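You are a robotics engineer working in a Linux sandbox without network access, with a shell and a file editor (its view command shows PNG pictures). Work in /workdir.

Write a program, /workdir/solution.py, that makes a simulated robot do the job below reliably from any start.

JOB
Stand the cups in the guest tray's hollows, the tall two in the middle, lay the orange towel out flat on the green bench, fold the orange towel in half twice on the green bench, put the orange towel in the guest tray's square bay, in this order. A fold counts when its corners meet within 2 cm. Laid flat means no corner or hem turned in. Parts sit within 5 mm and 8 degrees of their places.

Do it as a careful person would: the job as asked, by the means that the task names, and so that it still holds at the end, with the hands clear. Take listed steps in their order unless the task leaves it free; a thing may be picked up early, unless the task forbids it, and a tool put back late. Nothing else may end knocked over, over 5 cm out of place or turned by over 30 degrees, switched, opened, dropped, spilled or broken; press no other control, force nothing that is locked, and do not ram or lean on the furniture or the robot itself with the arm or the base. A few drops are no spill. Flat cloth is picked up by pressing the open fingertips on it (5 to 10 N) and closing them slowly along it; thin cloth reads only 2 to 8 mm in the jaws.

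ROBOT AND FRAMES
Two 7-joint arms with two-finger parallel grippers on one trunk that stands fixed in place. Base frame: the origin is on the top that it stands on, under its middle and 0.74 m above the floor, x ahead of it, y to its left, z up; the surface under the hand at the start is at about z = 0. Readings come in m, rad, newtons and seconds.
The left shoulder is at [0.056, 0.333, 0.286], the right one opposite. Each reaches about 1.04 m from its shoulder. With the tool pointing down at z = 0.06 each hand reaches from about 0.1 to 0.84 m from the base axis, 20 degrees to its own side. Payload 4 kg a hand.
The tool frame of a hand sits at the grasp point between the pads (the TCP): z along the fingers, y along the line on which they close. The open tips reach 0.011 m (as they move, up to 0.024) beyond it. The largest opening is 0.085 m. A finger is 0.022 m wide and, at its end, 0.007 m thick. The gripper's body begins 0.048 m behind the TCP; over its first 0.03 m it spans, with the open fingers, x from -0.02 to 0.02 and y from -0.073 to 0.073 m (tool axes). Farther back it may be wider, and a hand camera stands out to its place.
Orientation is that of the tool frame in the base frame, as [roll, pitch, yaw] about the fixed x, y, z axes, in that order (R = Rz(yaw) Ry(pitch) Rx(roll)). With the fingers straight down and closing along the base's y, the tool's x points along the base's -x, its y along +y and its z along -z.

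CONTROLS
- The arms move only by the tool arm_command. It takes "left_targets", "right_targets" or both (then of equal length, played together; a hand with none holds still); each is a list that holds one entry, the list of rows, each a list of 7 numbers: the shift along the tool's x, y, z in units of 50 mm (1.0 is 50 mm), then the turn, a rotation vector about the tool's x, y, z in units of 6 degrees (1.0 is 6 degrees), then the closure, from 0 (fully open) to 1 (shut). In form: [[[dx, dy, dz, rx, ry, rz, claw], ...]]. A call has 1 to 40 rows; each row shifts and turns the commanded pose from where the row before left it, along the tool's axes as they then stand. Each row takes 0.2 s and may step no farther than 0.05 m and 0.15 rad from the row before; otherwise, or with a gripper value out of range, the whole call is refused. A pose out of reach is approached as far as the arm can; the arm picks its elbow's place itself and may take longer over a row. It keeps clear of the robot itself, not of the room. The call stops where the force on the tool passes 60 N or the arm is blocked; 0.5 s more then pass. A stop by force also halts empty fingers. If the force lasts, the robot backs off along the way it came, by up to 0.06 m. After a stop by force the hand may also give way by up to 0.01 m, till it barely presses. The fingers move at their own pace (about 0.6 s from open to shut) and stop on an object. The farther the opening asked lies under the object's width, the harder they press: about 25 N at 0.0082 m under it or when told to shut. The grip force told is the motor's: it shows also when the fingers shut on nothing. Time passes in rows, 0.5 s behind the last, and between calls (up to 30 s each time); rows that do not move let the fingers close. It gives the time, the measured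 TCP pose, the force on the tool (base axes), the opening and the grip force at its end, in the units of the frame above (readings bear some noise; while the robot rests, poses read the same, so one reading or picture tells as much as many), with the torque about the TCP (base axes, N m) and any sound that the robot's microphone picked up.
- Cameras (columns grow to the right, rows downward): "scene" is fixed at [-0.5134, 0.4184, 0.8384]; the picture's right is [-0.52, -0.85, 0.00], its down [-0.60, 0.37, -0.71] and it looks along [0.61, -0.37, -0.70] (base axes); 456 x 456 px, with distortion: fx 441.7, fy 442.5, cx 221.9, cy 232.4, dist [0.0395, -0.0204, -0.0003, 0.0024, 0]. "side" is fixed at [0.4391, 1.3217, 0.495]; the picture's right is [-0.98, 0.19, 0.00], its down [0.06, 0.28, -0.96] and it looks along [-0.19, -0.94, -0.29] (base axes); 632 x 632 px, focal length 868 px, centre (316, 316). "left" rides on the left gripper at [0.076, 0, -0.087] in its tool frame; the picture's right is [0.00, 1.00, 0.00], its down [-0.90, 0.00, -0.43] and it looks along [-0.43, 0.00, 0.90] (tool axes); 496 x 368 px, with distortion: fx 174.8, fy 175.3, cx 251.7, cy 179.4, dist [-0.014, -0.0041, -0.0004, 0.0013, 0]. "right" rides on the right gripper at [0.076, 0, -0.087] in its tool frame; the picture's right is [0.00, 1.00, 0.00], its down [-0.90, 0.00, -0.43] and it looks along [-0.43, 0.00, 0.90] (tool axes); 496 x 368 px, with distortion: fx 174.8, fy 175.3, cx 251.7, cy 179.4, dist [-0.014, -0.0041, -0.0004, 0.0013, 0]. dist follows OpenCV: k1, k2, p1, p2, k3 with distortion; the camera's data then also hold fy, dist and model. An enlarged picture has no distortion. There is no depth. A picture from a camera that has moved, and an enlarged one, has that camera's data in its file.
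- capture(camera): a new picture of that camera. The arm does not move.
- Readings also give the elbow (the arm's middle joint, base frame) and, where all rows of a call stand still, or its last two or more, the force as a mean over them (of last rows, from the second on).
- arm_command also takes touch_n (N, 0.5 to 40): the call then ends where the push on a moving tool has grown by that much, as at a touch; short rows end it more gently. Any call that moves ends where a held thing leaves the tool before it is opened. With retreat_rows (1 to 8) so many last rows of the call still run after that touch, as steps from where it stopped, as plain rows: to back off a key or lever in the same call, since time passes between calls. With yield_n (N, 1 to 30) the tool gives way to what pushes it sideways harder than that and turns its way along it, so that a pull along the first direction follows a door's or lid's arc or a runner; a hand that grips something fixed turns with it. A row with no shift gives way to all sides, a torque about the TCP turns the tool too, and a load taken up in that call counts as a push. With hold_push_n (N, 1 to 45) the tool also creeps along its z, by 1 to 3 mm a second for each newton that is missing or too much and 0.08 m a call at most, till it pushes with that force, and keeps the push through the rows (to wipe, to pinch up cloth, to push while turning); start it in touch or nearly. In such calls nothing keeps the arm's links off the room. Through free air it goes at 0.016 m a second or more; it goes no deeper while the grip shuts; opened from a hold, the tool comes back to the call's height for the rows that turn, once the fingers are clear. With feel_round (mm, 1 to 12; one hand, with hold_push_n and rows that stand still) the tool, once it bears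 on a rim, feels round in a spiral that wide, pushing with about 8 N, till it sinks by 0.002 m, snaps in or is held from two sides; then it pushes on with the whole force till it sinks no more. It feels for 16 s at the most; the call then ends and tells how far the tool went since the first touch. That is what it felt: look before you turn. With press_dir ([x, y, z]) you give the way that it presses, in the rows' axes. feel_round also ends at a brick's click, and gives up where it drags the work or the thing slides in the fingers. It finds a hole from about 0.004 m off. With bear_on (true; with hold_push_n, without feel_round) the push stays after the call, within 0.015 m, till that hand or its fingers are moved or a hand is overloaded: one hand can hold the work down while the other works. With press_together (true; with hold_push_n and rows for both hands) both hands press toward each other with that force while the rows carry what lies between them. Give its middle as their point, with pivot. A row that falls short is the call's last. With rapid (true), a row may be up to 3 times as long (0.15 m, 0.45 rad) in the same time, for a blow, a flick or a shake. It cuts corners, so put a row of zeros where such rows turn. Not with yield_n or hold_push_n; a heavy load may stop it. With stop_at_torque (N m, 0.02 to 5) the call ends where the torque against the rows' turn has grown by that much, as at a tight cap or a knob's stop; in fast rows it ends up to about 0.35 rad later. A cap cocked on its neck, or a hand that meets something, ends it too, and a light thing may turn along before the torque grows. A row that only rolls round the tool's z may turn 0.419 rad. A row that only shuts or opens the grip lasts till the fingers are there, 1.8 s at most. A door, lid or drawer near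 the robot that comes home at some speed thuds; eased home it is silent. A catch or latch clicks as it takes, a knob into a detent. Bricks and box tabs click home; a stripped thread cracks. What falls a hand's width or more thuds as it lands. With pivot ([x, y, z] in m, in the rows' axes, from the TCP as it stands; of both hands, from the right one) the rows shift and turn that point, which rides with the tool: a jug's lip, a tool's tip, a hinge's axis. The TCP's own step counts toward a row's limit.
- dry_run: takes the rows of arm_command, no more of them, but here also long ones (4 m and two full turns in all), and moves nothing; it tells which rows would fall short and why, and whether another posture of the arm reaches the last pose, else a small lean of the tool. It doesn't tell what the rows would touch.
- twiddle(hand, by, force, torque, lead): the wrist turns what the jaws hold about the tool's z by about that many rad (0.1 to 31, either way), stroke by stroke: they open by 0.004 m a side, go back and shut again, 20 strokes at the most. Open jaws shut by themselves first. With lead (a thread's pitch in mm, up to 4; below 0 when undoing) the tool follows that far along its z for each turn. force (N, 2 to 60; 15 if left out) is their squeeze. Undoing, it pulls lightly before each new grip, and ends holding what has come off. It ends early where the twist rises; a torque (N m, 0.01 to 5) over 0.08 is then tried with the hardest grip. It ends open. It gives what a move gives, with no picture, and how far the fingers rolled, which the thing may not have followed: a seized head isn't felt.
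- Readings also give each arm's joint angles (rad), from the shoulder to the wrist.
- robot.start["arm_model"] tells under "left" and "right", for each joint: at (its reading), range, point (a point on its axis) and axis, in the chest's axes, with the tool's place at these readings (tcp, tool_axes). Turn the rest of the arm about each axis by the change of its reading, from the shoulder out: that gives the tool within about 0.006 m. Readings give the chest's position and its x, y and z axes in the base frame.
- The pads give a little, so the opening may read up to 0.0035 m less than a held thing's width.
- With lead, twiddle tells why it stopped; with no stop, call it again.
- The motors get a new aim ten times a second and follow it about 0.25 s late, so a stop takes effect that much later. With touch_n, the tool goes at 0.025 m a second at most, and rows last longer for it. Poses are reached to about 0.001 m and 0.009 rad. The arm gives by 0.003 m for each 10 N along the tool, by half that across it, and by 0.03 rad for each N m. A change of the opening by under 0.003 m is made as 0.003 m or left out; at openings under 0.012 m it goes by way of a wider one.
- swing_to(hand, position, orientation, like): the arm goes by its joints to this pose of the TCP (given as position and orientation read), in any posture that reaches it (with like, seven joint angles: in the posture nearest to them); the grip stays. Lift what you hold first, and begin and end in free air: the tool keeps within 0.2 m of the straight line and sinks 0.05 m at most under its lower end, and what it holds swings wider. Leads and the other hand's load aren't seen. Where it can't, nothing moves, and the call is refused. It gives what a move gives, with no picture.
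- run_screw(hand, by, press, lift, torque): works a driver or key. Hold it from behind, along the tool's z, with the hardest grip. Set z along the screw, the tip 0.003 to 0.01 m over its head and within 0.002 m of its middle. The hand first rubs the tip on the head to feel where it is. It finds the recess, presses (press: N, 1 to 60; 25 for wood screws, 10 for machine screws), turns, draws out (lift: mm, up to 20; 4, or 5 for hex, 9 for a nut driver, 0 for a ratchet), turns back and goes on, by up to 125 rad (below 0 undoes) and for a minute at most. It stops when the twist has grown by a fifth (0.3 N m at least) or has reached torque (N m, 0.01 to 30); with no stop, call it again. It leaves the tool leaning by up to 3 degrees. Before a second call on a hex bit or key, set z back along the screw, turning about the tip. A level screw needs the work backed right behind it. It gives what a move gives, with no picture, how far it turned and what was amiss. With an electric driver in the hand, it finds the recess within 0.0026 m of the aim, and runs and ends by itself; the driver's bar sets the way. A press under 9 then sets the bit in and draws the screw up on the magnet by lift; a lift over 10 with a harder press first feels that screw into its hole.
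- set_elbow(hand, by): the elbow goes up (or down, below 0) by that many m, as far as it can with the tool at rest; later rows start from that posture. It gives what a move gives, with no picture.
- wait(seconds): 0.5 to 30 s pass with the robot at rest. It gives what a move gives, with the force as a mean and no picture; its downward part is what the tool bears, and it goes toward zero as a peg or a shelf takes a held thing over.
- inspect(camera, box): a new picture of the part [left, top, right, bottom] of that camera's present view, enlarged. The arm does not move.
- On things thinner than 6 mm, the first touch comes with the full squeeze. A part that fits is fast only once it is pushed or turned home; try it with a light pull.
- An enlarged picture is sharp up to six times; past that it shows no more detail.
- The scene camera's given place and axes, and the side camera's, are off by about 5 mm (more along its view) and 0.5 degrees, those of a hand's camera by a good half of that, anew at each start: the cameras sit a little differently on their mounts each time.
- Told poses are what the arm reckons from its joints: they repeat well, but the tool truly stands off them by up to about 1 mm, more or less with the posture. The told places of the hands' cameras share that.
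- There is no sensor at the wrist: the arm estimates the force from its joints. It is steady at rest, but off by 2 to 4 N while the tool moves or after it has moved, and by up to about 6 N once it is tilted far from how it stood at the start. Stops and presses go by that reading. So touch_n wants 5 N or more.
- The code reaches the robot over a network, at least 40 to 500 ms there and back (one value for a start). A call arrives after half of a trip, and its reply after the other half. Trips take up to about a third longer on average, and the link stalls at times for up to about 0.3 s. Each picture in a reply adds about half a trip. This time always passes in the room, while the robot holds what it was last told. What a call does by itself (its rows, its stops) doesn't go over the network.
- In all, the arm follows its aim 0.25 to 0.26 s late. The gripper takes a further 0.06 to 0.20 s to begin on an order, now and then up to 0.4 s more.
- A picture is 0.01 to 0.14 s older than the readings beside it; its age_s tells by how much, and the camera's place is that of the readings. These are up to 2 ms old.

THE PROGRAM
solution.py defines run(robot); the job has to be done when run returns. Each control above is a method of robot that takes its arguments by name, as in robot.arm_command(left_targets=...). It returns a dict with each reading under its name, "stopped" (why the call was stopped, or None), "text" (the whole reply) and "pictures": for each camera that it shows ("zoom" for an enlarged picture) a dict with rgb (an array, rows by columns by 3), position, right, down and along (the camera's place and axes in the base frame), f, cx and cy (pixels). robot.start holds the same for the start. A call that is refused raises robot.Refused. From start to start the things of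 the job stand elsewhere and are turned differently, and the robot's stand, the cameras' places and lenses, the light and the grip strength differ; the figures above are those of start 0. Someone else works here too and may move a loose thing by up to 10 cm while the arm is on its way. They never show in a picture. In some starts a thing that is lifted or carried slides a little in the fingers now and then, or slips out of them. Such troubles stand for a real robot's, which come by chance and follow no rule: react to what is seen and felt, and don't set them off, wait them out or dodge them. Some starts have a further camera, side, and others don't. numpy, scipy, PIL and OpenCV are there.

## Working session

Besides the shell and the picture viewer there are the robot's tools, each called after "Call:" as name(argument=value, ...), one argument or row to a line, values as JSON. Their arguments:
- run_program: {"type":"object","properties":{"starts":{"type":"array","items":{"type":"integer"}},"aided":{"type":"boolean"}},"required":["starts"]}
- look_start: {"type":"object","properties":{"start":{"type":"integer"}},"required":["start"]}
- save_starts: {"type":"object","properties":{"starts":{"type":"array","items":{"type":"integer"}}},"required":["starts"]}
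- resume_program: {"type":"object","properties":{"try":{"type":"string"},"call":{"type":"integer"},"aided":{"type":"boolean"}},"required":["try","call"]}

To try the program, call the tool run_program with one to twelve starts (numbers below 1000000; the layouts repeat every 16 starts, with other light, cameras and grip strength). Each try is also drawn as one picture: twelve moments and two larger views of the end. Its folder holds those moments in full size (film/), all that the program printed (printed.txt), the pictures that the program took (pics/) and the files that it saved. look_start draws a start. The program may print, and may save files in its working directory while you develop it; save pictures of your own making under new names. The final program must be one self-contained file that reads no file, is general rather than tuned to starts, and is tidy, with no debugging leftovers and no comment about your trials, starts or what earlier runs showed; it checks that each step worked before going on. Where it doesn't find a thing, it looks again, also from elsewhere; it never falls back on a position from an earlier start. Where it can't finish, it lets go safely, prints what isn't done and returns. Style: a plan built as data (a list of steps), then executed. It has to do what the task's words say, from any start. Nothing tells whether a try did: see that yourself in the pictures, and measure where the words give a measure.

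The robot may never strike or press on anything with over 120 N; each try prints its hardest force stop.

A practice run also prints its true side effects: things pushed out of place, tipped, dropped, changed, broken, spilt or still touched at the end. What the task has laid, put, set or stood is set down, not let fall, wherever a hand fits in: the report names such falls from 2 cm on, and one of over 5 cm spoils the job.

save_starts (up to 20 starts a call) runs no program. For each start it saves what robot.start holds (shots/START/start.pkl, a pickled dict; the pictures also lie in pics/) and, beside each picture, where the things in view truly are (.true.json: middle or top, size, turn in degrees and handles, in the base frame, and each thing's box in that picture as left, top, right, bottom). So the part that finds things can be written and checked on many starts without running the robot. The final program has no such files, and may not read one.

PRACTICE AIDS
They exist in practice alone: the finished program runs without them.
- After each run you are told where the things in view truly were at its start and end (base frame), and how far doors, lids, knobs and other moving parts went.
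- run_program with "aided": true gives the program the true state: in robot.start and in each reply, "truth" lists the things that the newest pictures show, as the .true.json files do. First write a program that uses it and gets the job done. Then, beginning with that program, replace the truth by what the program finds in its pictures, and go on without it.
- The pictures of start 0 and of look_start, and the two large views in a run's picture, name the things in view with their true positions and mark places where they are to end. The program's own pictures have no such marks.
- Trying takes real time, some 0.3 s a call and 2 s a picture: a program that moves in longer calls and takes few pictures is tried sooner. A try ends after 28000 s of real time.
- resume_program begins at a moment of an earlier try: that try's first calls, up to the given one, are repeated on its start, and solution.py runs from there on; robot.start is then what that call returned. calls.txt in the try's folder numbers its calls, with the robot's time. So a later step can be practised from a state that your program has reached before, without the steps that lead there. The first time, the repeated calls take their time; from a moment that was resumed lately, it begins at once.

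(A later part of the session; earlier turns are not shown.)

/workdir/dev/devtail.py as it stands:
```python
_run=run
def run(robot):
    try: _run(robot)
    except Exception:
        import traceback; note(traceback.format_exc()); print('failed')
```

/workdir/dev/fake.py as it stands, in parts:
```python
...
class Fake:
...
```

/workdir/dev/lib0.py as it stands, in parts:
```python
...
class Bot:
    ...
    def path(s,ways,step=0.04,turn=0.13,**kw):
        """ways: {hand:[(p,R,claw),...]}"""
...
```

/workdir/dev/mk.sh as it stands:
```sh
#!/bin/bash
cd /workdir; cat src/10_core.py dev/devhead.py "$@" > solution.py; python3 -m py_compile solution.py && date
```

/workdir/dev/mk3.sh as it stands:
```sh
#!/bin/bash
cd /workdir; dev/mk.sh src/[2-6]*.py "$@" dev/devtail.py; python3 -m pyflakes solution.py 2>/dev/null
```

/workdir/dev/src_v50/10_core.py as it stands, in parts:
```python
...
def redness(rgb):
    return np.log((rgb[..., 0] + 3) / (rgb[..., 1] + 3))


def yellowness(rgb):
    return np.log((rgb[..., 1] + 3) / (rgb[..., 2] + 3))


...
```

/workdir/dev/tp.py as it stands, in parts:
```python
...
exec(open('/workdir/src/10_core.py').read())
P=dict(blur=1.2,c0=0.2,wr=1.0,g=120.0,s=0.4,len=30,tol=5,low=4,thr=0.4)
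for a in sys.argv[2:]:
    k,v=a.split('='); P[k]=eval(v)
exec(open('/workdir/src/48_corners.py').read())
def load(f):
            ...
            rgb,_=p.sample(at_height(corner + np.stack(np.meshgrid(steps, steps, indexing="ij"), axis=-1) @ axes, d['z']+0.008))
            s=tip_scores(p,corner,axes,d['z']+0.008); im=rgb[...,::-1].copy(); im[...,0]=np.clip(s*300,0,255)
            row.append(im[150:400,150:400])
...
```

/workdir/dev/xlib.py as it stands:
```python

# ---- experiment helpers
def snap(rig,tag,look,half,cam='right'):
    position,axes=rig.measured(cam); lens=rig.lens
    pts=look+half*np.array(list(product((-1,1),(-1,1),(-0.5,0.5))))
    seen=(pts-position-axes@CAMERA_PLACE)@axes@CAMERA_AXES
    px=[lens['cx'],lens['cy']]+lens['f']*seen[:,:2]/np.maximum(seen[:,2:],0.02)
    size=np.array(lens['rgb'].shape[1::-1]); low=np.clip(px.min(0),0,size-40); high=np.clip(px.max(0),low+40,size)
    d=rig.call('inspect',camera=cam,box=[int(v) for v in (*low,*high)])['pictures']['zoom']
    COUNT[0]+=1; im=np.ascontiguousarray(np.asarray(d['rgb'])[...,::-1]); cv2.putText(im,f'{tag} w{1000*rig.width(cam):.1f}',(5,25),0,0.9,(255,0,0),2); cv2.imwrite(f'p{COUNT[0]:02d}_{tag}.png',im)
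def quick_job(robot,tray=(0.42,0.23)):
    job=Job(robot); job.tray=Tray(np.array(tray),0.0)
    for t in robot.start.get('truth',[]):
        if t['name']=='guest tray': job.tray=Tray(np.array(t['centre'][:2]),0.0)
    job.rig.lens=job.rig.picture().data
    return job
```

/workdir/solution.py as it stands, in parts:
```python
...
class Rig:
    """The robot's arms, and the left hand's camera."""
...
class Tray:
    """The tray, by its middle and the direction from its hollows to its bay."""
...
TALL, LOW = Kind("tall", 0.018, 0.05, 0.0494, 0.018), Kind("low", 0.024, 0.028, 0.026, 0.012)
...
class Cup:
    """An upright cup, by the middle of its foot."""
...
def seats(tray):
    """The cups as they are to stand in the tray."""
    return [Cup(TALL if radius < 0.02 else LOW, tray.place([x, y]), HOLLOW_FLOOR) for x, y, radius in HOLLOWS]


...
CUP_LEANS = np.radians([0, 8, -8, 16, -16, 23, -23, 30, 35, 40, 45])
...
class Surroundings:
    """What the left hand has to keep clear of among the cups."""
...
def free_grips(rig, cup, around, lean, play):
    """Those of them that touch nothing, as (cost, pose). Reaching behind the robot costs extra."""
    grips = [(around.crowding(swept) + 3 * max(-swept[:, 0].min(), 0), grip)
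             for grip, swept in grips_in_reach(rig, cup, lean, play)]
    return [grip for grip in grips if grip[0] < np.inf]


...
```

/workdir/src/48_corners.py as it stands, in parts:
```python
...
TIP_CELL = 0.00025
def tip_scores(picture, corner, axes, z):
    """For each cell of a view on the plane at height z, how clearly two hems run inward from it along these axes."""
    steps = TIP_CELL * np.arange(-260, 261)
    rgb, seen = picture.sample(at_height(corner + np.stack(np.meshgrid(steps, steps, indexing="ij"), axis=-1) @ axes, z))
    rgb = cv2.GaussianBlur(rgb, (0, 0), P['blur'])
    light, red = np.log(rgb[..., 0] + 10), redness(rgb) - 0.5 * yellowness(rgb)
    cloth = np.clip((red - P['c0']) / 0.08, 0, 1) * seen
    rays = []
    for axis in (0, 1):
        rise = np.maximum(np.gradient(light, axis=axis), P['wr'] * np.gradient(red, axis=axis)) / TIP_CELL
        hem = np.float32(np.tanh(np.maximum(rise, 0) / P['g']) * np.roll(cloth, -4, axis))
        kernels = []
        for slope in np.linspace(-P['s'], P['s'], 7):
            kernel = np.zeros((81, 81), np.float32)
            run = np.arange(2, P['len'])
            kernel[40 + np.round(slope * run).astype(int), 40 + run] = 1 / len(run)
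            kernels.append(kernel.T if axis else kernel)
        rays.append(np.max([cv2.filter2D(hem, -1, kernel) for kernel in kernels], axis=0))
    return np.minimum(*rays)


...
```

View /workdir/tmp/m.png

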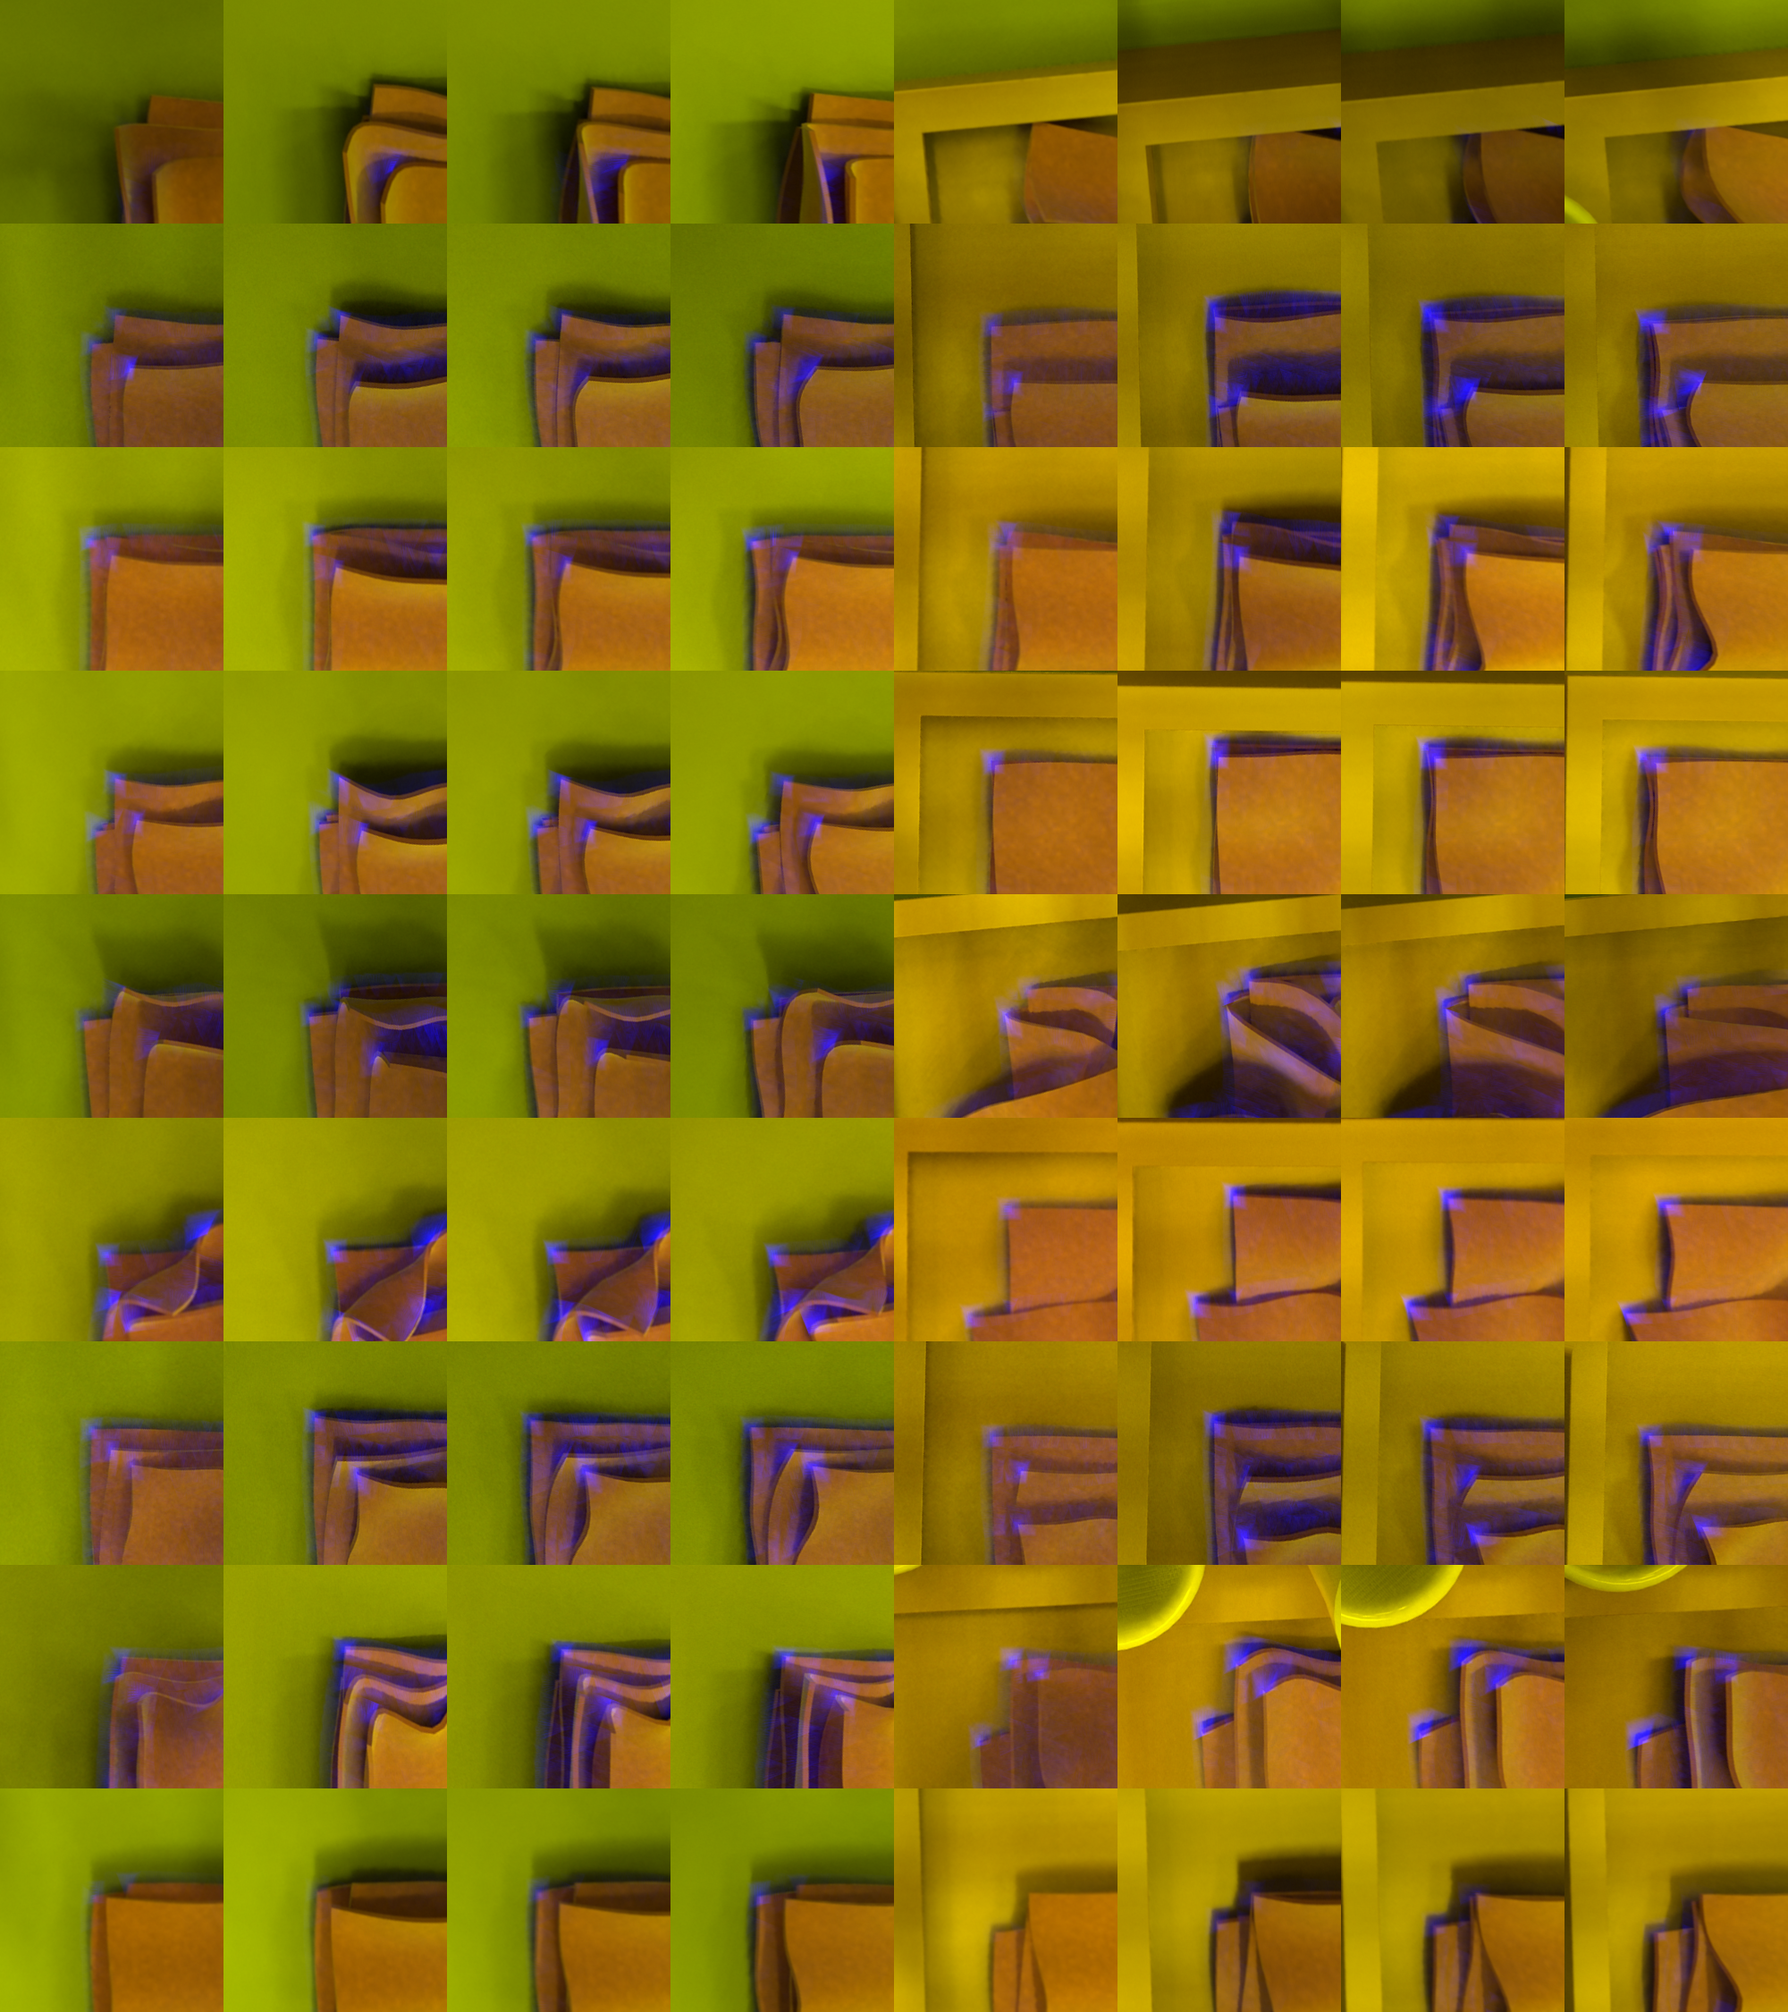

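```bash
cd /workdir; python3 - <<'EOF'
s=open('src/48_corners.py').read()
s=s.replace("""    light, red = np.log(rgb[..., 0] + 10), redness(rgb) - 0.5 * yellowness(rgb)
    cloth = np.clip((red - P['c0']) / 0.08, 0, 1) * seen
""","""    light, red = np.log(rgb[..., 0] + P['k']), redness(rgb)
    cloth = np.clip((red - np.median(red[340:420, 340:420]) + P['c0']) / 0.1, 0, 1) * seen
""")
s=s.replace("""        rise = np.maximum(np.gradient(light, axis=axis), P['wr'] * np.gradient(red, axis=axis)) / TIP_CELL
        hem = np.float32(np.tanh(np.maximum(rise, 0) / P['g']) * np.roll(cloth, -4, axis))
""","""        rise = np.tanh(np.gradient(light, axis=axis) / TIP_CELL / P['g']) * np.roll(cloth, -3, axis)
        border = np.tanh(P['wr'] * np.gradient(cv2.GaussianBlur(cloth, (0, 0), 1), axis=axis))
        hem = np.float32(np.where(border > 0.3, np.maximum(border, rise), rise))
""")
open('src/48_corners.py','w').write(s)
s=open('dev/tp.py').read()
s=s.replace("P=dict(blur=1.2,c0=0.2,wr=1.0,g=120.0,s=0.4,len=30,tol=5,low=4,thr=0.4)","P=dict(blur=1.2,c0=0.2,k=20,wr=6.0,g=80.0,s=0.5,len=26,tol=5,low=4,thr=0.4)")
s=s.replace("im[...,0]=np.clip(s*300,0,255)","im=np.clip(im+np.clip(s-0.3,0,1)[...,None]*[600,200,0],0,255).astype(np.uint8)")
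open('dev/tp.py','w').write(s)
EOF
time python3 dev/tp.py 'runs/053*/c*.pkl' draw=1; ls runs/049_start34
```

```text
053_start49/c27_fold2.pkl [[10, 12, 2], [0, 16, 3], [7, 4, 16], [18, 13, 18]]
      1.00[0,16,4] 0.90[16,16,13] 0.85[6,8,11] 0.63[-3,3,20] 0.59[-5,10,33] 0.59[8,14,20] 0.58[4,4,30] 0.51[11,8,22]
053_start49/c36_bay.pkl [[115, -4, 11], [223, 26, 12], [227, 35, 15], [29, 12, 20]]
      0.92[7,10,11] 0.87[45,5,10] 0.79[45,36,13] 0.69[42,8,2] 0.66[37,5,15] 0.58[17,12,1] 0.55[1,45,16] 0.53[34,42,18]
053_start50/c23_fold2.pkl [[12, 3, 1], [8, -2, 2], [0, 4, 5], [12, 7, 15]]
      1.00[-2,5,7] 0.99[7,-1,4] 0.90[12,7,15] 0.61[4,-5,32] 0.59[-4,-3,19] 0.49[-7,-13,31] 0.46[-11,-5,28] 0.43[44,5,6]
053_start50/c32_bay.pkl [[3, 1, 1], [4, 1, 3], [27, 1, 5], [17, 5, 12]]
      1.00[1,0,5] 0.99[16,5,12] 0.92[26,1,6] 0.80[14,0,17] 0.59[45,4,14] 0.57[-1,-6,31] 0.43[7,-13,30] 0.40[31,-3,26]
053_start51/c23_fold2.pkl [[3, 0, 1], [0, -2, 2], [-1, 3, 4], [2, 3, 12]]
      1.00[0,-2,4] 1.00[2,3,13] 0.76[-2,-3,22] 0.40[31,1,12]
053_start51/c32_bay.pkl [[3, 3, 1], [2, 3, 2], [-3, 5, 4], [0, 6, 10]]
      0.99[0,5,11] 0.83[-4,5,4] 0.72[30,1,16] 0.72[32,4,13] 0.65[2,4,0] 0.50[36,0,4] 0.47[31,-1,6]
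053_start52/c28_fold2.pkl [[18, 2, 1], [20, 0, 2], [4, 6, 5], [13, 10, 11]]
      1.00[3,5,7] 1.00[13,9,14] 0.94[20,0,2] 0.57[10,-2,27] 0.49[0,-2,33] 0.46[5,42,10] 0.44[43,10,12] 0.44[-2,-14,33]
053_start52/c37_bay.pkl [[-1, 1, 1], [0, 2, 3], [83, 4, 8], [67, 1, 8]]
      1.00[-1,1,5] 0.45[-4,0,18]
053_start55/c31_fold2.pkl [[3, 5, 1], [9, -4, 3], [-3, 5, 18], [10, 15, 19]]
      1.00[9,-3,4] 0.91[14,13,13] 0.88[1,4,11] 0.83[3,6,2] 0.60[-3,-5,23] 0.56[-8,-7,31] 0.50[7,2,30] 0.50[-1,35,22]
053_start55/c40_bay.pkl [[-2, 183, 1], [-10, 170, 3], [-4, 82, 8], [2, 49, 9]]
      0.84[0,11,4] 0.77[6,5,3] 0.59[30,-9,13] 0.58[37,-13,8] 0.54[11,31,20] 0.53[-2,1,13] 0.49[16,14,33] 0.47[-4,26,28]
053_start56/c27_fold2.pkl [[14, 5, 1], [12, 3, 2], [25, 8, 20], [22, 15, 26]]
      0.98[2,28,14] 0.98[11,3,6] 0.90[28,7,17] 0.72[23,2,15] 0.69[30,10,0] 0.66[22,1,26] 0.64[26,13,1] 0.63[19,28,17]
053_start56/c36_bay.pkl [[31, -6, 1], [-1, 5, 2], [119, -3, 7], [95, 22, 16]]
      0.99[-1,5,3] 0.96[30,-6,3] 0.48[26,45,14] 0.42[28,6,4] 0.42[27,10,5] 0.42[24,-7,18]
053_start57/c27_fold2.pkl [[1, 3, 1], [-3, -1, 2], [6, 9, 11], [1, 3, 11]]
      1.00[-2,-1,3] 0.99[6,8,13] 0.94[2,3,12] 0.76[3,43,8] 0.73[-5,-3,20] 0.73[-2,-3,20] 0.70[8,11,0] 0.66[12,45,18]
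053_start57/c34_bay.pkl [[1, 9, 1], [0, 1, 2], [7, 7, 11], [22, 6, 12]]
      1.00[22,6,13] 0.99[0,1,2] 0.99[8,7,11] 0.79[27,45,14] 0.71[31,45,11] 0.66[45,3,10] 0.65[41,1,15] 0.63[-3,-2,25]
053_start62/c25_fold2.pkl [[8, 7, 1], [-2, 7, 3], [2, 4, 17], [8, 8, 21]]
      0.94[-1,7,4] 0.94[6,13,15] 0.89[1,7,13] 0.81[6,34,12] 0.81[5,37,11] 0.68[7,13,3] 0.62[9,22,6] 0.51[16,25,0]
053_start62/c34_bay.pkl [[9, 23, 2], [24, -3, 3], [-1, 5, 8], [1, 12, 13]]
      0.98[23,-3,4] 0.95[-1,5,9] 0.91[1,12,14] 0.65[-4,4,23] 0.46[-5,-8,32] 0.45[-1,38,16] 0.44[17,-6,26] 0.42[1,43,11]
053_start63/c34_fold2.pkl [[6, 4, 1], [4, -2, 3], [0, 8, 6], [3, 1, 10]]
      1.00[3,-1,5] 1.00[2,1,13] 0.80[-2,8,9] 0.46[-15,-6,33] 0.43[32,-2,19] 0.41[37,0,6]
053_start63/c43_bay.pkl [[15, 8, 1], [15, 1, 3], [5, 10, 4], [2, 9, 7]]
      1.00[2,10,8] 1.00[14,2,4] 0.56[-1,1,16] 0.56[-1,-3,21] 0.51[35,11,14] 0.50[-12,-7,30] 0.46[28,5,21] 0.45[11,-1,18]
c10_fold2.pkl
c14_bay.pkl
calls.txt
film
film.png
log.txt
p07_pinched.png
p08_laid.png
p10_s-fold2.png
p12_pinched.png
p14_s-bay.png
pics
printed.txt
solution.py
v01_s.pkl
v01_s.png
v02_plan.pkl
v02_plan.png
v03_s.pkl
v03_s.png
v04_plan.pkl
v04_plan.png
v05_s.pkl
v05_s.png
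v06_fold1.pkl
v06_fold1.png
v09_fold2.pkl
v09_fold2.png
v11_fold2.pkl
v11_fold2.png
v13_bay.pkl
v13_bay.png
real	0m28.539s
user	0m28.131s
sys	0m0.910s
```

View /workdir/tmp/m.png

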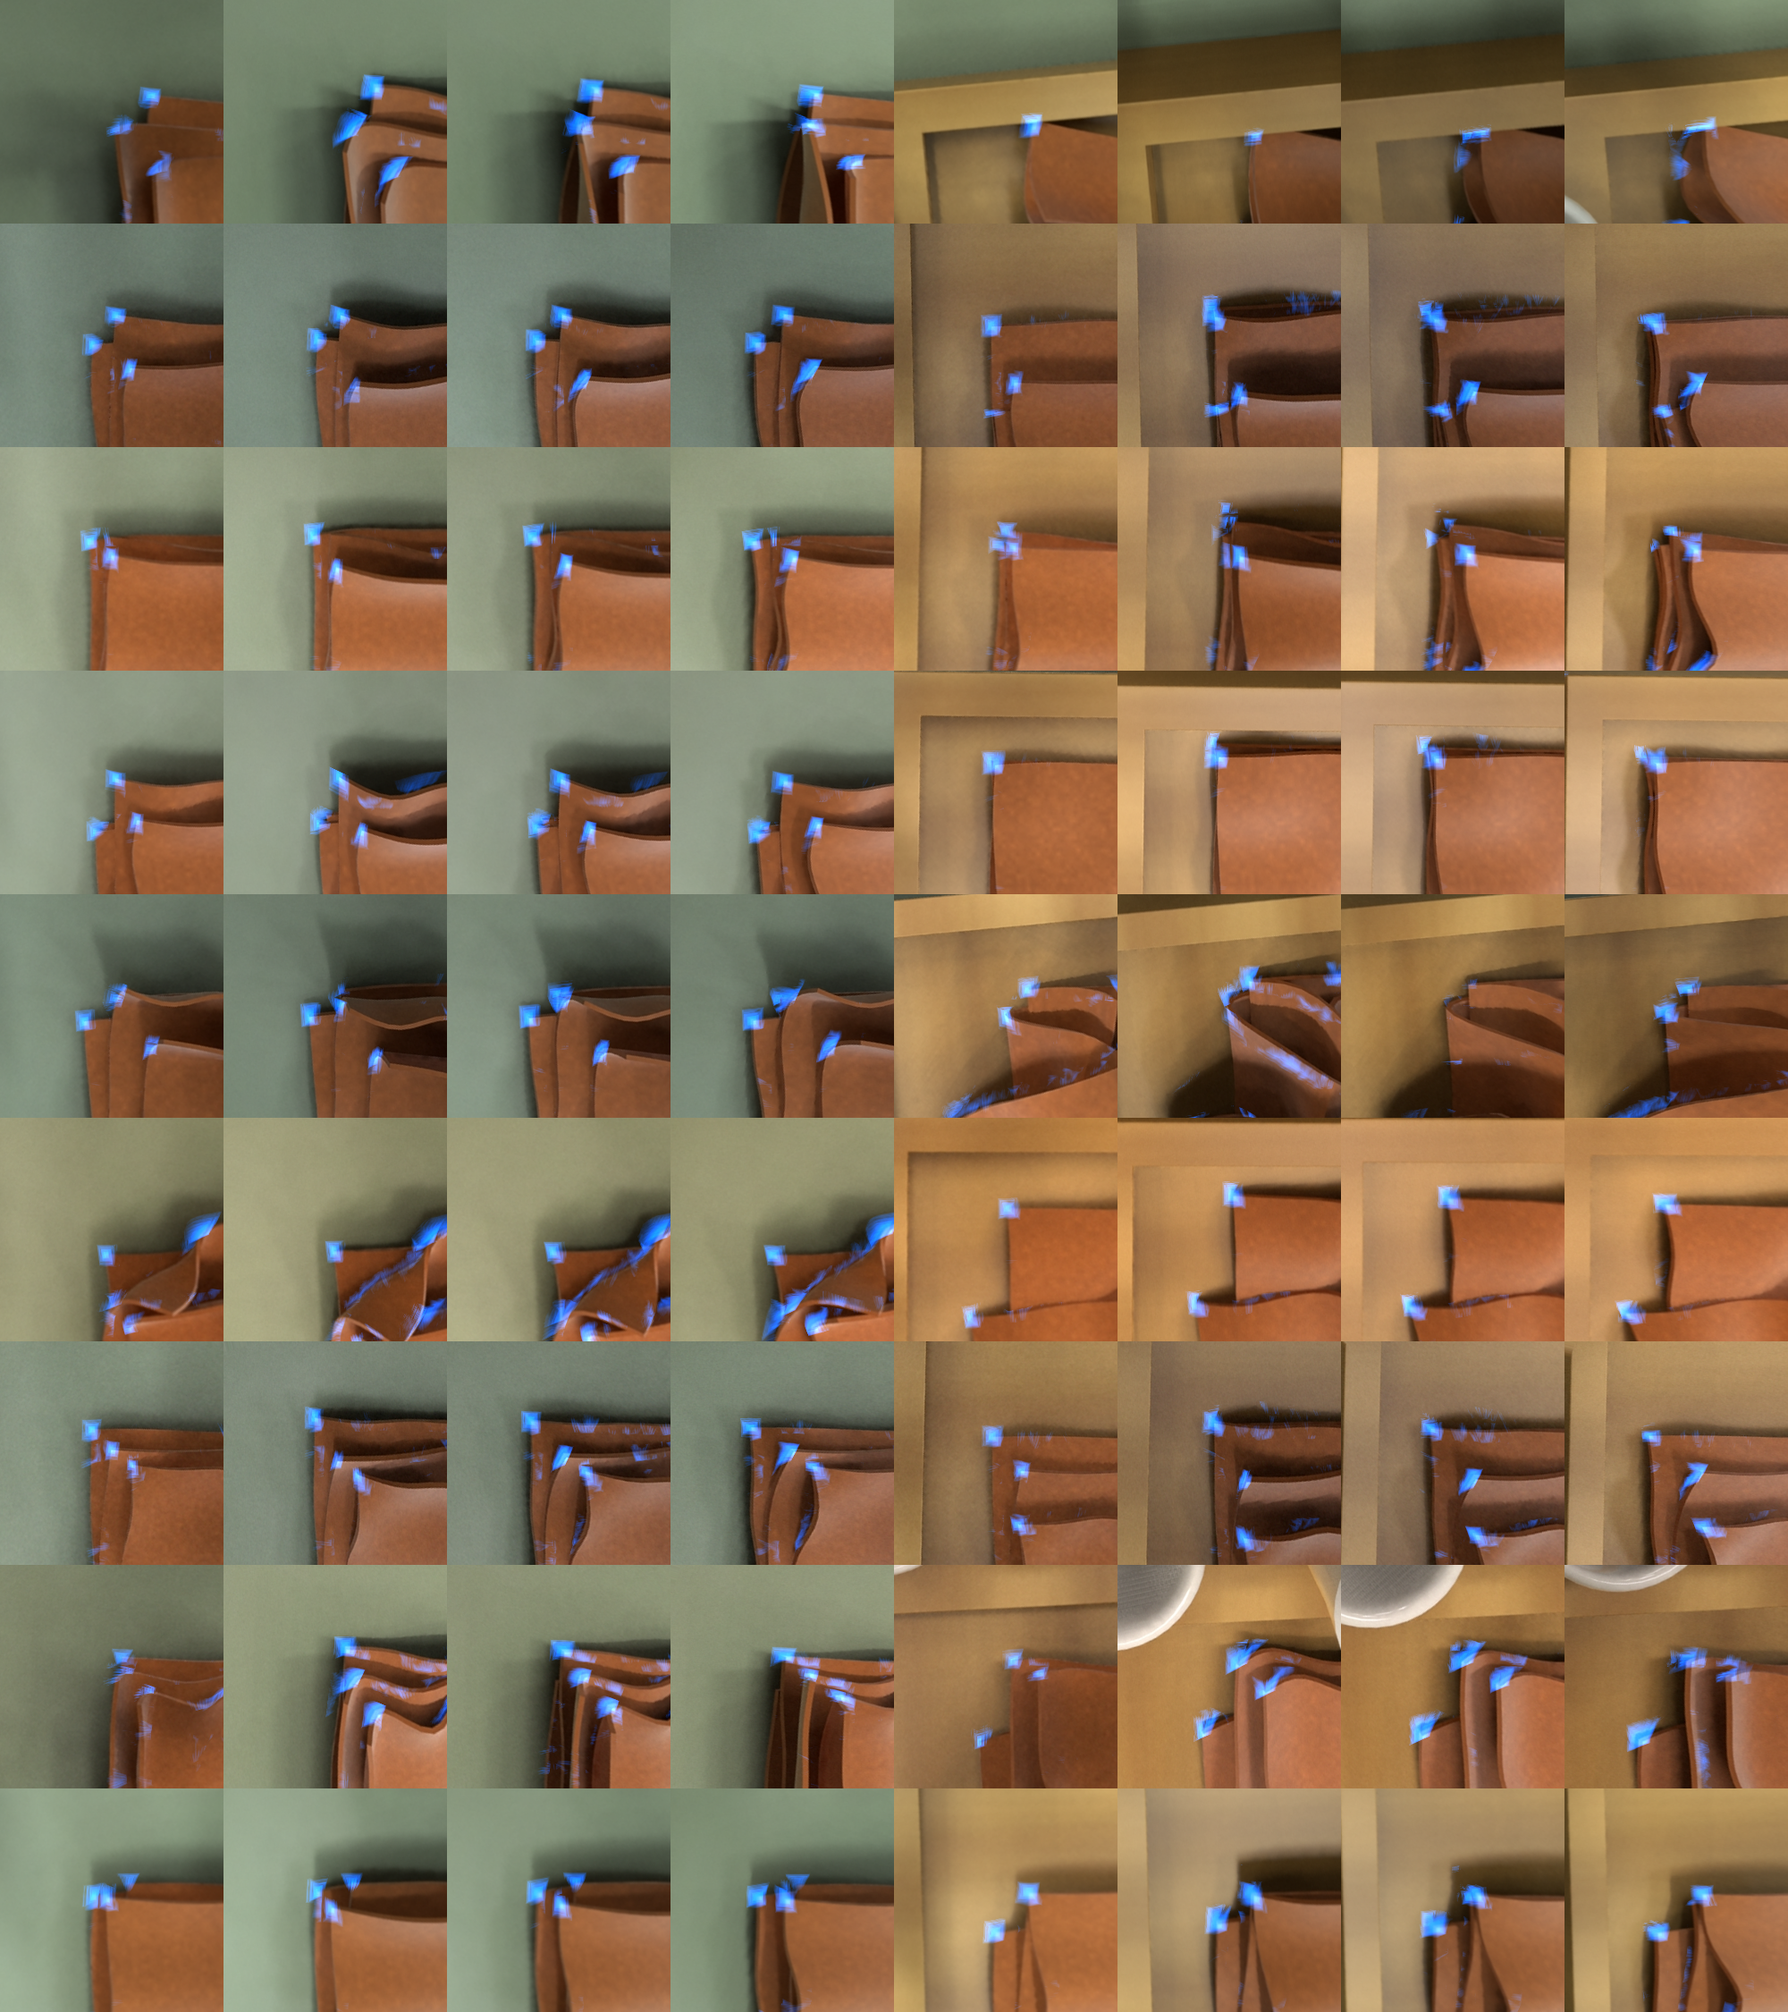

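```bash
cd /workdir; grep -E "^(SEEN|MOVE|TROUBLE|TRAY|CUPS seen)" runs/053_start54/log.txt | cut -c1-420 | head -24; grep -lE "TRAY \[0.3(69|70)[0-9]*, 0.2(29|30)" runs/*/log.txt; cat dev/fk8.py; ls shots | tr '\n' ' '
```

```text
TRAY [0.3712, 0.23] -0.0836 [3.0834, 2.013, -1.2329, 3.5702, -2.3775, 4.4267]
SEEN 0 [(1.0, 'l', [0.0736, 0.2314], 0.0), (0.99, 'l', [0.1078, -0.0159], 0.0), (0.98, 't', [0.1863, 0.2261], 0.0), (0.93, 't', [0.1988, 0.1284], 0.0)]
CUPS seen [('l', [0.107, -0.014, 0.014], 0), ('t', [0.185, 0.227, 0.025], 0), ('t', [0.198, 0.13, 0.025], 0), ('l', [0.073, 0.232, 0.014], 0), ('g', [0.37, 0.23, 0.009], 0)]
MOVE tall [0.1988, 0.1284] [0.2771, 0.2032] [8.0, -15.0, -15.0] 0.8855
SEEN 1 [(1.0, 'l', [0.0739, 0.2317], 0.0), (0.99, 'l', [0.108, -0.0157], 0.0), (0.98, 't', [0.1866, 0.2263], 0.0), (0.97, 't', [0.2776, 0.2027], 0.01)]
CUPS seen [('l', [0.107, -0.014, 0.014], 0), ('t', [0.185, 0.227, 0.025], 0), ('t', [0.276, 0.203, 0.035], 0), ('l', [0.073, 0.232, 0.014], 0), ('g', [0.37, 0.23, 0.009], 0)]
MOVE tall [0.1866, 0.2263] [0.2772, 0.2572] [23.0, 295.0, 285.0] 0.9603
SEEN 2 [(1.0, 'l', [0.0732, 0.2316], 0.0), (0.99, 'l', [0.1075, -0.0159], 0.0), (0.98, 't', [0.2772, 0.2023], 0.01), (0.97, 't', [0.2778, 0.2574], 0.01)]
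CUPS seen [('l', [0.107, -0.014, 0.014], 0), ('t', [0.277, 0.258, 0.035], 0), ('t', [0.276, 0.203, 0.035], 0), ('l', [0.073, 0.232, 0.014], 0), ('g', [0.37, 0.23, 0.009], 0)]
MOVE low [0.1075, -0.0159] [0.2773, 0.3182] [-16.0, 165.0, 115.0] 2.0427
SEEN 3 [(1.0, 'l', [0.0739, 0.2314], 0.0), (0.99, 't', [0.2772, 0.2027], 0.01), (0.99, 't', [0.2777, 0.2577], 0.01), (0.96, 'l', [0.2786, 0.3171], 0.01)]
CUPS seen [('l', [0.277, 0.317, 0.024], 0), ('t', [0.277, 0.258, 0.035], 0), ('t', [0.276, 0.203, 0.035], 0), ('l', [0.073, 0.232, 0.014], 0), ('g', [0.37, 0.23, 0.009], 0)]
TROUBLE stand the cups in the tray the hand has no room to take a cup
SEEN 3 [(1.0, 'l', [0.2788, 0.3168], 0.01), (1.0, 'l', [0.0739, 0.2314], 0.0), (0.99, 't', [0.2774, 0.2026], 0.01), (0.96, 't', [0.2778, 0.2575], 0.01)]
CUPS seen [('l', [0.277, 0.317, 0.024], 0), ('t', [0.277, 0.258, 0.035], 0), ('t', [0.276, 0.203, 0.035], 0), ('l', [0.073, 0.232, 0.014], 0), ('g', [0.37, 0.23, 0.009], 0)]
TROUBLE stand the cups in the tray the hand has no room to take a cup
SEEN 3 [(1.0, 'l', [0.2788, 0.3172], 0.01), (1.0, 'l', [0.0738, 0.2317], 0.0), (1.0, 't', [0.2774, 0.2029], 0.01), (0.96, 't', [0.2779, 0.2579], 0.01)]
CUPS seen [('l', [0.277, 0.317, 0.024], 0), ('t', [0.277, 0.258, 0.035], 0), ('t', [0.276, 0.203, 0.035], 0), ('l', [0.073, 0.232, 0.014], 0), ('g', [0.37, 0.23, 0.009], 0)]
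TROUBLE stand the cups in the tray the hand has no room to take a cup
SEEN 3 [(1.0, 'l', [0.2788, 0.3168], 0.01), (1.0, 'l', [0.0736, 0.2315], 0.0), (1.0, 't', [0.2774, 0.2026], 0.01), (0.96, 't', [0.2778, 0.2575], 0.01)]
CUPS seen [('l', [0.277, 0.317, 0.024], 0), ('t', [0.277, 0.258, 0.035], 0), ('t', [0.276, 0.203, 0.035], 0), ('l', [0.073, 0.232, 0.014], 0), ('g', [0.37, 0.23, 0.009], 0)]
TROUBLE stand the cups in the tray the hand has no room to take a cup
SEEN 3 [(1.0, 'l', [0.2789, 0.3166], 0.01), (1.0, 'l', [0.0739, 0.2316], 0.0), (0.99, 't', [0.2775, 0.2025], 0.01), (0.96, 't', [0.278, 0.2574], 0.01)]
CUPS seen [('l', [0.277, 0.317, 0.024], 0), ('t', [0.277, 0.258, 0.035], 0), ('t', [0.276, 0.203, 0.035], 0), ('l', [0.073, 0.232, 0.014], 0), ('g', [0.37, 0.23, 0.009], 0)]
runs/025_start22/log.txt
import sys,os,glob; sys.path[:0]=['/workdir','/workdir/dev']; os.chdir('/workdir/tmp')
import solution as S,fake,numpy as np
S.snap=lambda *a,**k:None
for k,on in ((10,-1),(0,1),(9,-1),(9,1),(6,1),(11,-1),(1,1),(3,-1)):
    open('log.txt','w').close(); S.KK=k
    V=lambda t:sorted(glob.glob(f'/workdir/runs/041_start{k}/v*_{t}.pkl'))
    tray={9:(0.37,0.38),6:(0.37,0.23),11:(0.42,0.28)}.get(k,(0.42,0.23))
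    job=S.quick_job(fake.Fake(k,V('fold1')[:1]+V('fold2')[:1]*6+V('bay')[:1]*7),tray); job.folds=1; job.towel_left=job.work,0.18; job.laid=S.Laid(job.work,on,False)
    S.look_at_towel(job); S.fold_again(job); S.look_at_towel(job); S.cview(job,'fold2'); S.comb(job); S.look_at_towel(job); S.find_corner(job)
    S.haul(job,S.LEFT,job.towel.centre+0.07*S.LEFT); S.haul(job,S.LEFT,job.tray.bay); S.look_at_towel(job); S.slide_to_middle(job); S.cview(job,'bay'); S.haul(job,-S.LEFT,job.work)
    print(k,''.join(l[:50]+'\n' if len(l)>50 else l for l in open('log.txt') if not l.startswith(('TOWEL','GAPS')))[-2000:] if k==9 and on<0 else [l for l in open('log.txt') if 'TROUB' in l])
0 1 10 11 12 13 14 15 2 3 4 5 6 7 8 9 
```

```bash
cd /workdir; grep -E "^(MOVE)" runs/025_start22/log.txt; dev/mk3.sh dev/xlib.py; cat dev/fake.py | head -70; cat > dev/cp1.py <<'EOF'
import sys,os,glob,time; sys.path[:0]=['/workdir','/workdir/dev']; os.chdir('/workdir/tmp')
import solution as S,fake,numpy as np
from solution import *
rig=Rig(fake.Fake(6,[])); tray=Tray(np.array([0.3712,0.23]),0.0)
cup=Cup(LOW,np.array([0.0738,0.2316])); st=seats(tray)
for others in ([],[st[0],st[1],st[3]]):
  around=Surroundings(tray,others)
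  for lean in CUP_LEANS:
    print(round(np.degrees(lean)),*[[ (round(np.degrees(g.heading)),round(c,1)) for c,g in free_grips(rig,cc,around,lean,play)][:6] for cc,play in ((cup,0.02),(st[2],0.012))])
EOF
python3 dev/cp1.py
```

```text
MOVE low [0.1075, -0.014] [0.2755, 0.3181] [-16.0, 155.0, 155.0] 1.3195
MOVE tall [0.1854, 0.2275] [0.2757, 0.2571] [23.0, 285.0, 285.0] 0.9307
MOVE low [0.0728, 0.2324] [0.2759, 0.1421] [40.0, -45.0, -15.0] 2.0372
MOVE tall [0.1983, 0.1299] [0.2758, 0.2031] [-8.0, 155.0, 115.0] 0.9965
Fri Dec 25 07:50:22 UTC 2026
"""A kinematics-free stand-in for the robot, to catch plain bugs before a run."""
import pickle,numpy as np,sys,os,json
from scipy.spatial.transform import Rotation as R
class Refused(Exception): pass
class Fake:
    Refused=Refused
    def __init__(s,k,views=()):
        s.start=pickle.load(open(f'/workdir/shots/{k}/start.pkl','rb')); s.st={k:v for k,v in s.start.items() if k!='pictures'}; s.views=list(views); s.t=0
    def reply(s,**k): return {**s.st,'stopped':None,'text':'','t':round(s.t,1),'pictures':{},**k}
    def arm_command(s,left_targets=None,right_targets=None,**o):
        if left_targets and right_targets: assert len(left_targets[0])==len(right_targets[0])
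        for h,T in(('left',left_targets),('right',right_targets)):
            if not T: continue
            assert 1<=len(T[0])<=40
            p=np.array(s.st[h+'_position']); A=R.from_euler('xyz',s.st[h+'_orientation'])
            for n,r in enumerate(T[0]):
                if o.get('touch_n') and n>4: break
                assert np.linalg.norm(r[:3])<=1.0 and np.linalg.norm(r[3:6])*np.radians(6)<=0.15,(r,)
                p=p+A.apply(np.array(r[:3])*0.05); y0=A.as_euler('ZYX')[0]; A=A*R.from_rotvec(np.radians(6)*np.array(r[3:6]))
            s.st[h+'_position']=p.tolist(); s.st[h+'_orientation']=A.as_euler('xyz').tolist(); s.st[h+'_width']=max(0.085*(1-r[6]),0.004); q=list(s.st[h+'_joint angles']); q[4]=0
            sd=1 if h=='left' else -1; hd=np.arctan2(*(-A.as_matrix()[1::-1,0])); q[6]=np.pi-(sd*(hd-np.arctan2(p[1]-0.33*sd,p[0]-0.06)))%(2*np.pi); s.st[h+'_joint angles']=q
        s.t+=0.2*len((left_targets or right_targets)[0])+0.5
        return s.reply(stopped='touch' if o.get('touch_n') else None)
    def set_elbow(s,**k): return s.reply()
    def wait(s,**k): return s.reply()
    def swing_to(s,hand,position,orientation,like): s.st[hand+'_position']=position; s.st[hand+'_orientation']=orientation; s.st[hand+'_joint angles']=like; return s.reply()
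    def capture(s,camera): return s.reply(pictures={camera:s.start['pictures'][camera]})
    def inspect(s,camera,box):
        d=pickle.load(open(s.views.pop(0),'rb'))
        if d.get('truth'): s.st['truth']=[d['truth']]
        return s.reply(pictures={'zoom':d})
0 [] [(-25, 0.6), (-15, 0.6), (-5, 0.6), (5, 0.6), (15, 0.6), (25, 0.6)]
8 [] [(-25, 0.6), (-15, 0.6), (-5, 0.6), (5, 0.6), (15, 0.6), (25, 0.6)]
-8 [] [(15, 0.6), (25, 0.6), (35, 0.6), (45, 0.6), (55, 0.6), (65, 0.6)]
16 [] [(-25, 0.5), (-15, 0.5), (-5, 0.5), (5, 0.5), (15, 0.5), (25, 0.5)]
-16 [] [(35, 0.5), (45, 0.5), (55, 0.5), (65, 0.5), (75, 0.5), (85, 0.5)]
23 [] [(-25, 0.5), (-15, 0.5), (-5, 0.5), (5, 0.5), (15, 0.5), (25, 0.5)]
-23 [] [(35, 0.5), (45, 0.5), (55, 0.5), (65, 0.5), (75, 0.5), (85, 0.5)]
30 [] [(-25, 0.5), (-15, 0.5), (-5, 0.5), (5, 0.5), (15, 0.5), (25, 0.5)]
35 [] [(-25, 0.4), (-15, 0.4), (-5, 0.4), (5, 0.4), (15, 0.4), (25, 0.4)]
40 [(-45, 0.0), (-35, 0.1), (225, np.float64(1.2))] [(-15, 0.4), (-5, 0.4), (5, 0.4), (15, 0.4), (25, 0.4), (35, 0.4)]
45 [(-45, 0.0), (-35, 0.1), (-25, 0.3), (-15, 0.5), (205, np.float64(1.2)), (215, np.float64(0.9))] [(-15, 0.4), (-5, 0.4), (5, 0.4), (15, 0.4), (25, 0.4), (35, 0.4)]
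0 [] [(35, 1.2), (45, 0.8), (55, 0.6), (65, 0.6), (75, 0.6), (85, 0.6)]
8 [] [(-25, 1.3), (45, 0.9), (55, 0.6), (65, 0.6), (75, 0.6), (205, 1.3)]
-8 [] [(25, 1.3), (35, 0.8), (45, 0.6), (55, 0.6), (65, 0.6), (75, 0.6)]
16 [] [(-25, 1.0), (45, 1.2), (55, 0.7), (65, 0.5), (215, 0.8), (225, 0.6)]
-16 [] [(35, 0.8), (45, 0.6), (55, 0.5), (65, 0.5), (75, 0.5), (85, 0.5)]
23 [] [(-25, 1.0), (-15, 1.1), (55, 0.9), (65, 0.7), (215, 0.7), (225, 0.5)]
-23 [] [(35, 0.7), (45, 0.5), (55, 0.5), (65, 0.5), (75, 0.5), (85, 0.5)]
30 [] [(-25, 0.9), (-15, 1.1), (55, 1.2), (65, 1.0), (215, 0.7), (225, 0.5)]
35 [] [(-25, 0.9), (-15, 1.0), (215, 0.7), (225, 0.5), (235, 0.4), (245, 0.4)]
40 [(-45, 0.0), (-35, 0.1), (225, np.float64(1.2))] [(-15, 1.0), (-5, 1.2), (225, 0.5), (235, 0.4), (245, 0.4), (255, 0.4)]
45 [(-45, 0.0), (-35, 0.1), (-25, 0.3), (-15, 0.5), (205, np.float64(1.2)), (215, np.float64(0.9))] [(-15, 1.0), (-5, 1.0), (75, 1.1), (225, 0.5), (235, 0.4), (245, 0.4)]
```

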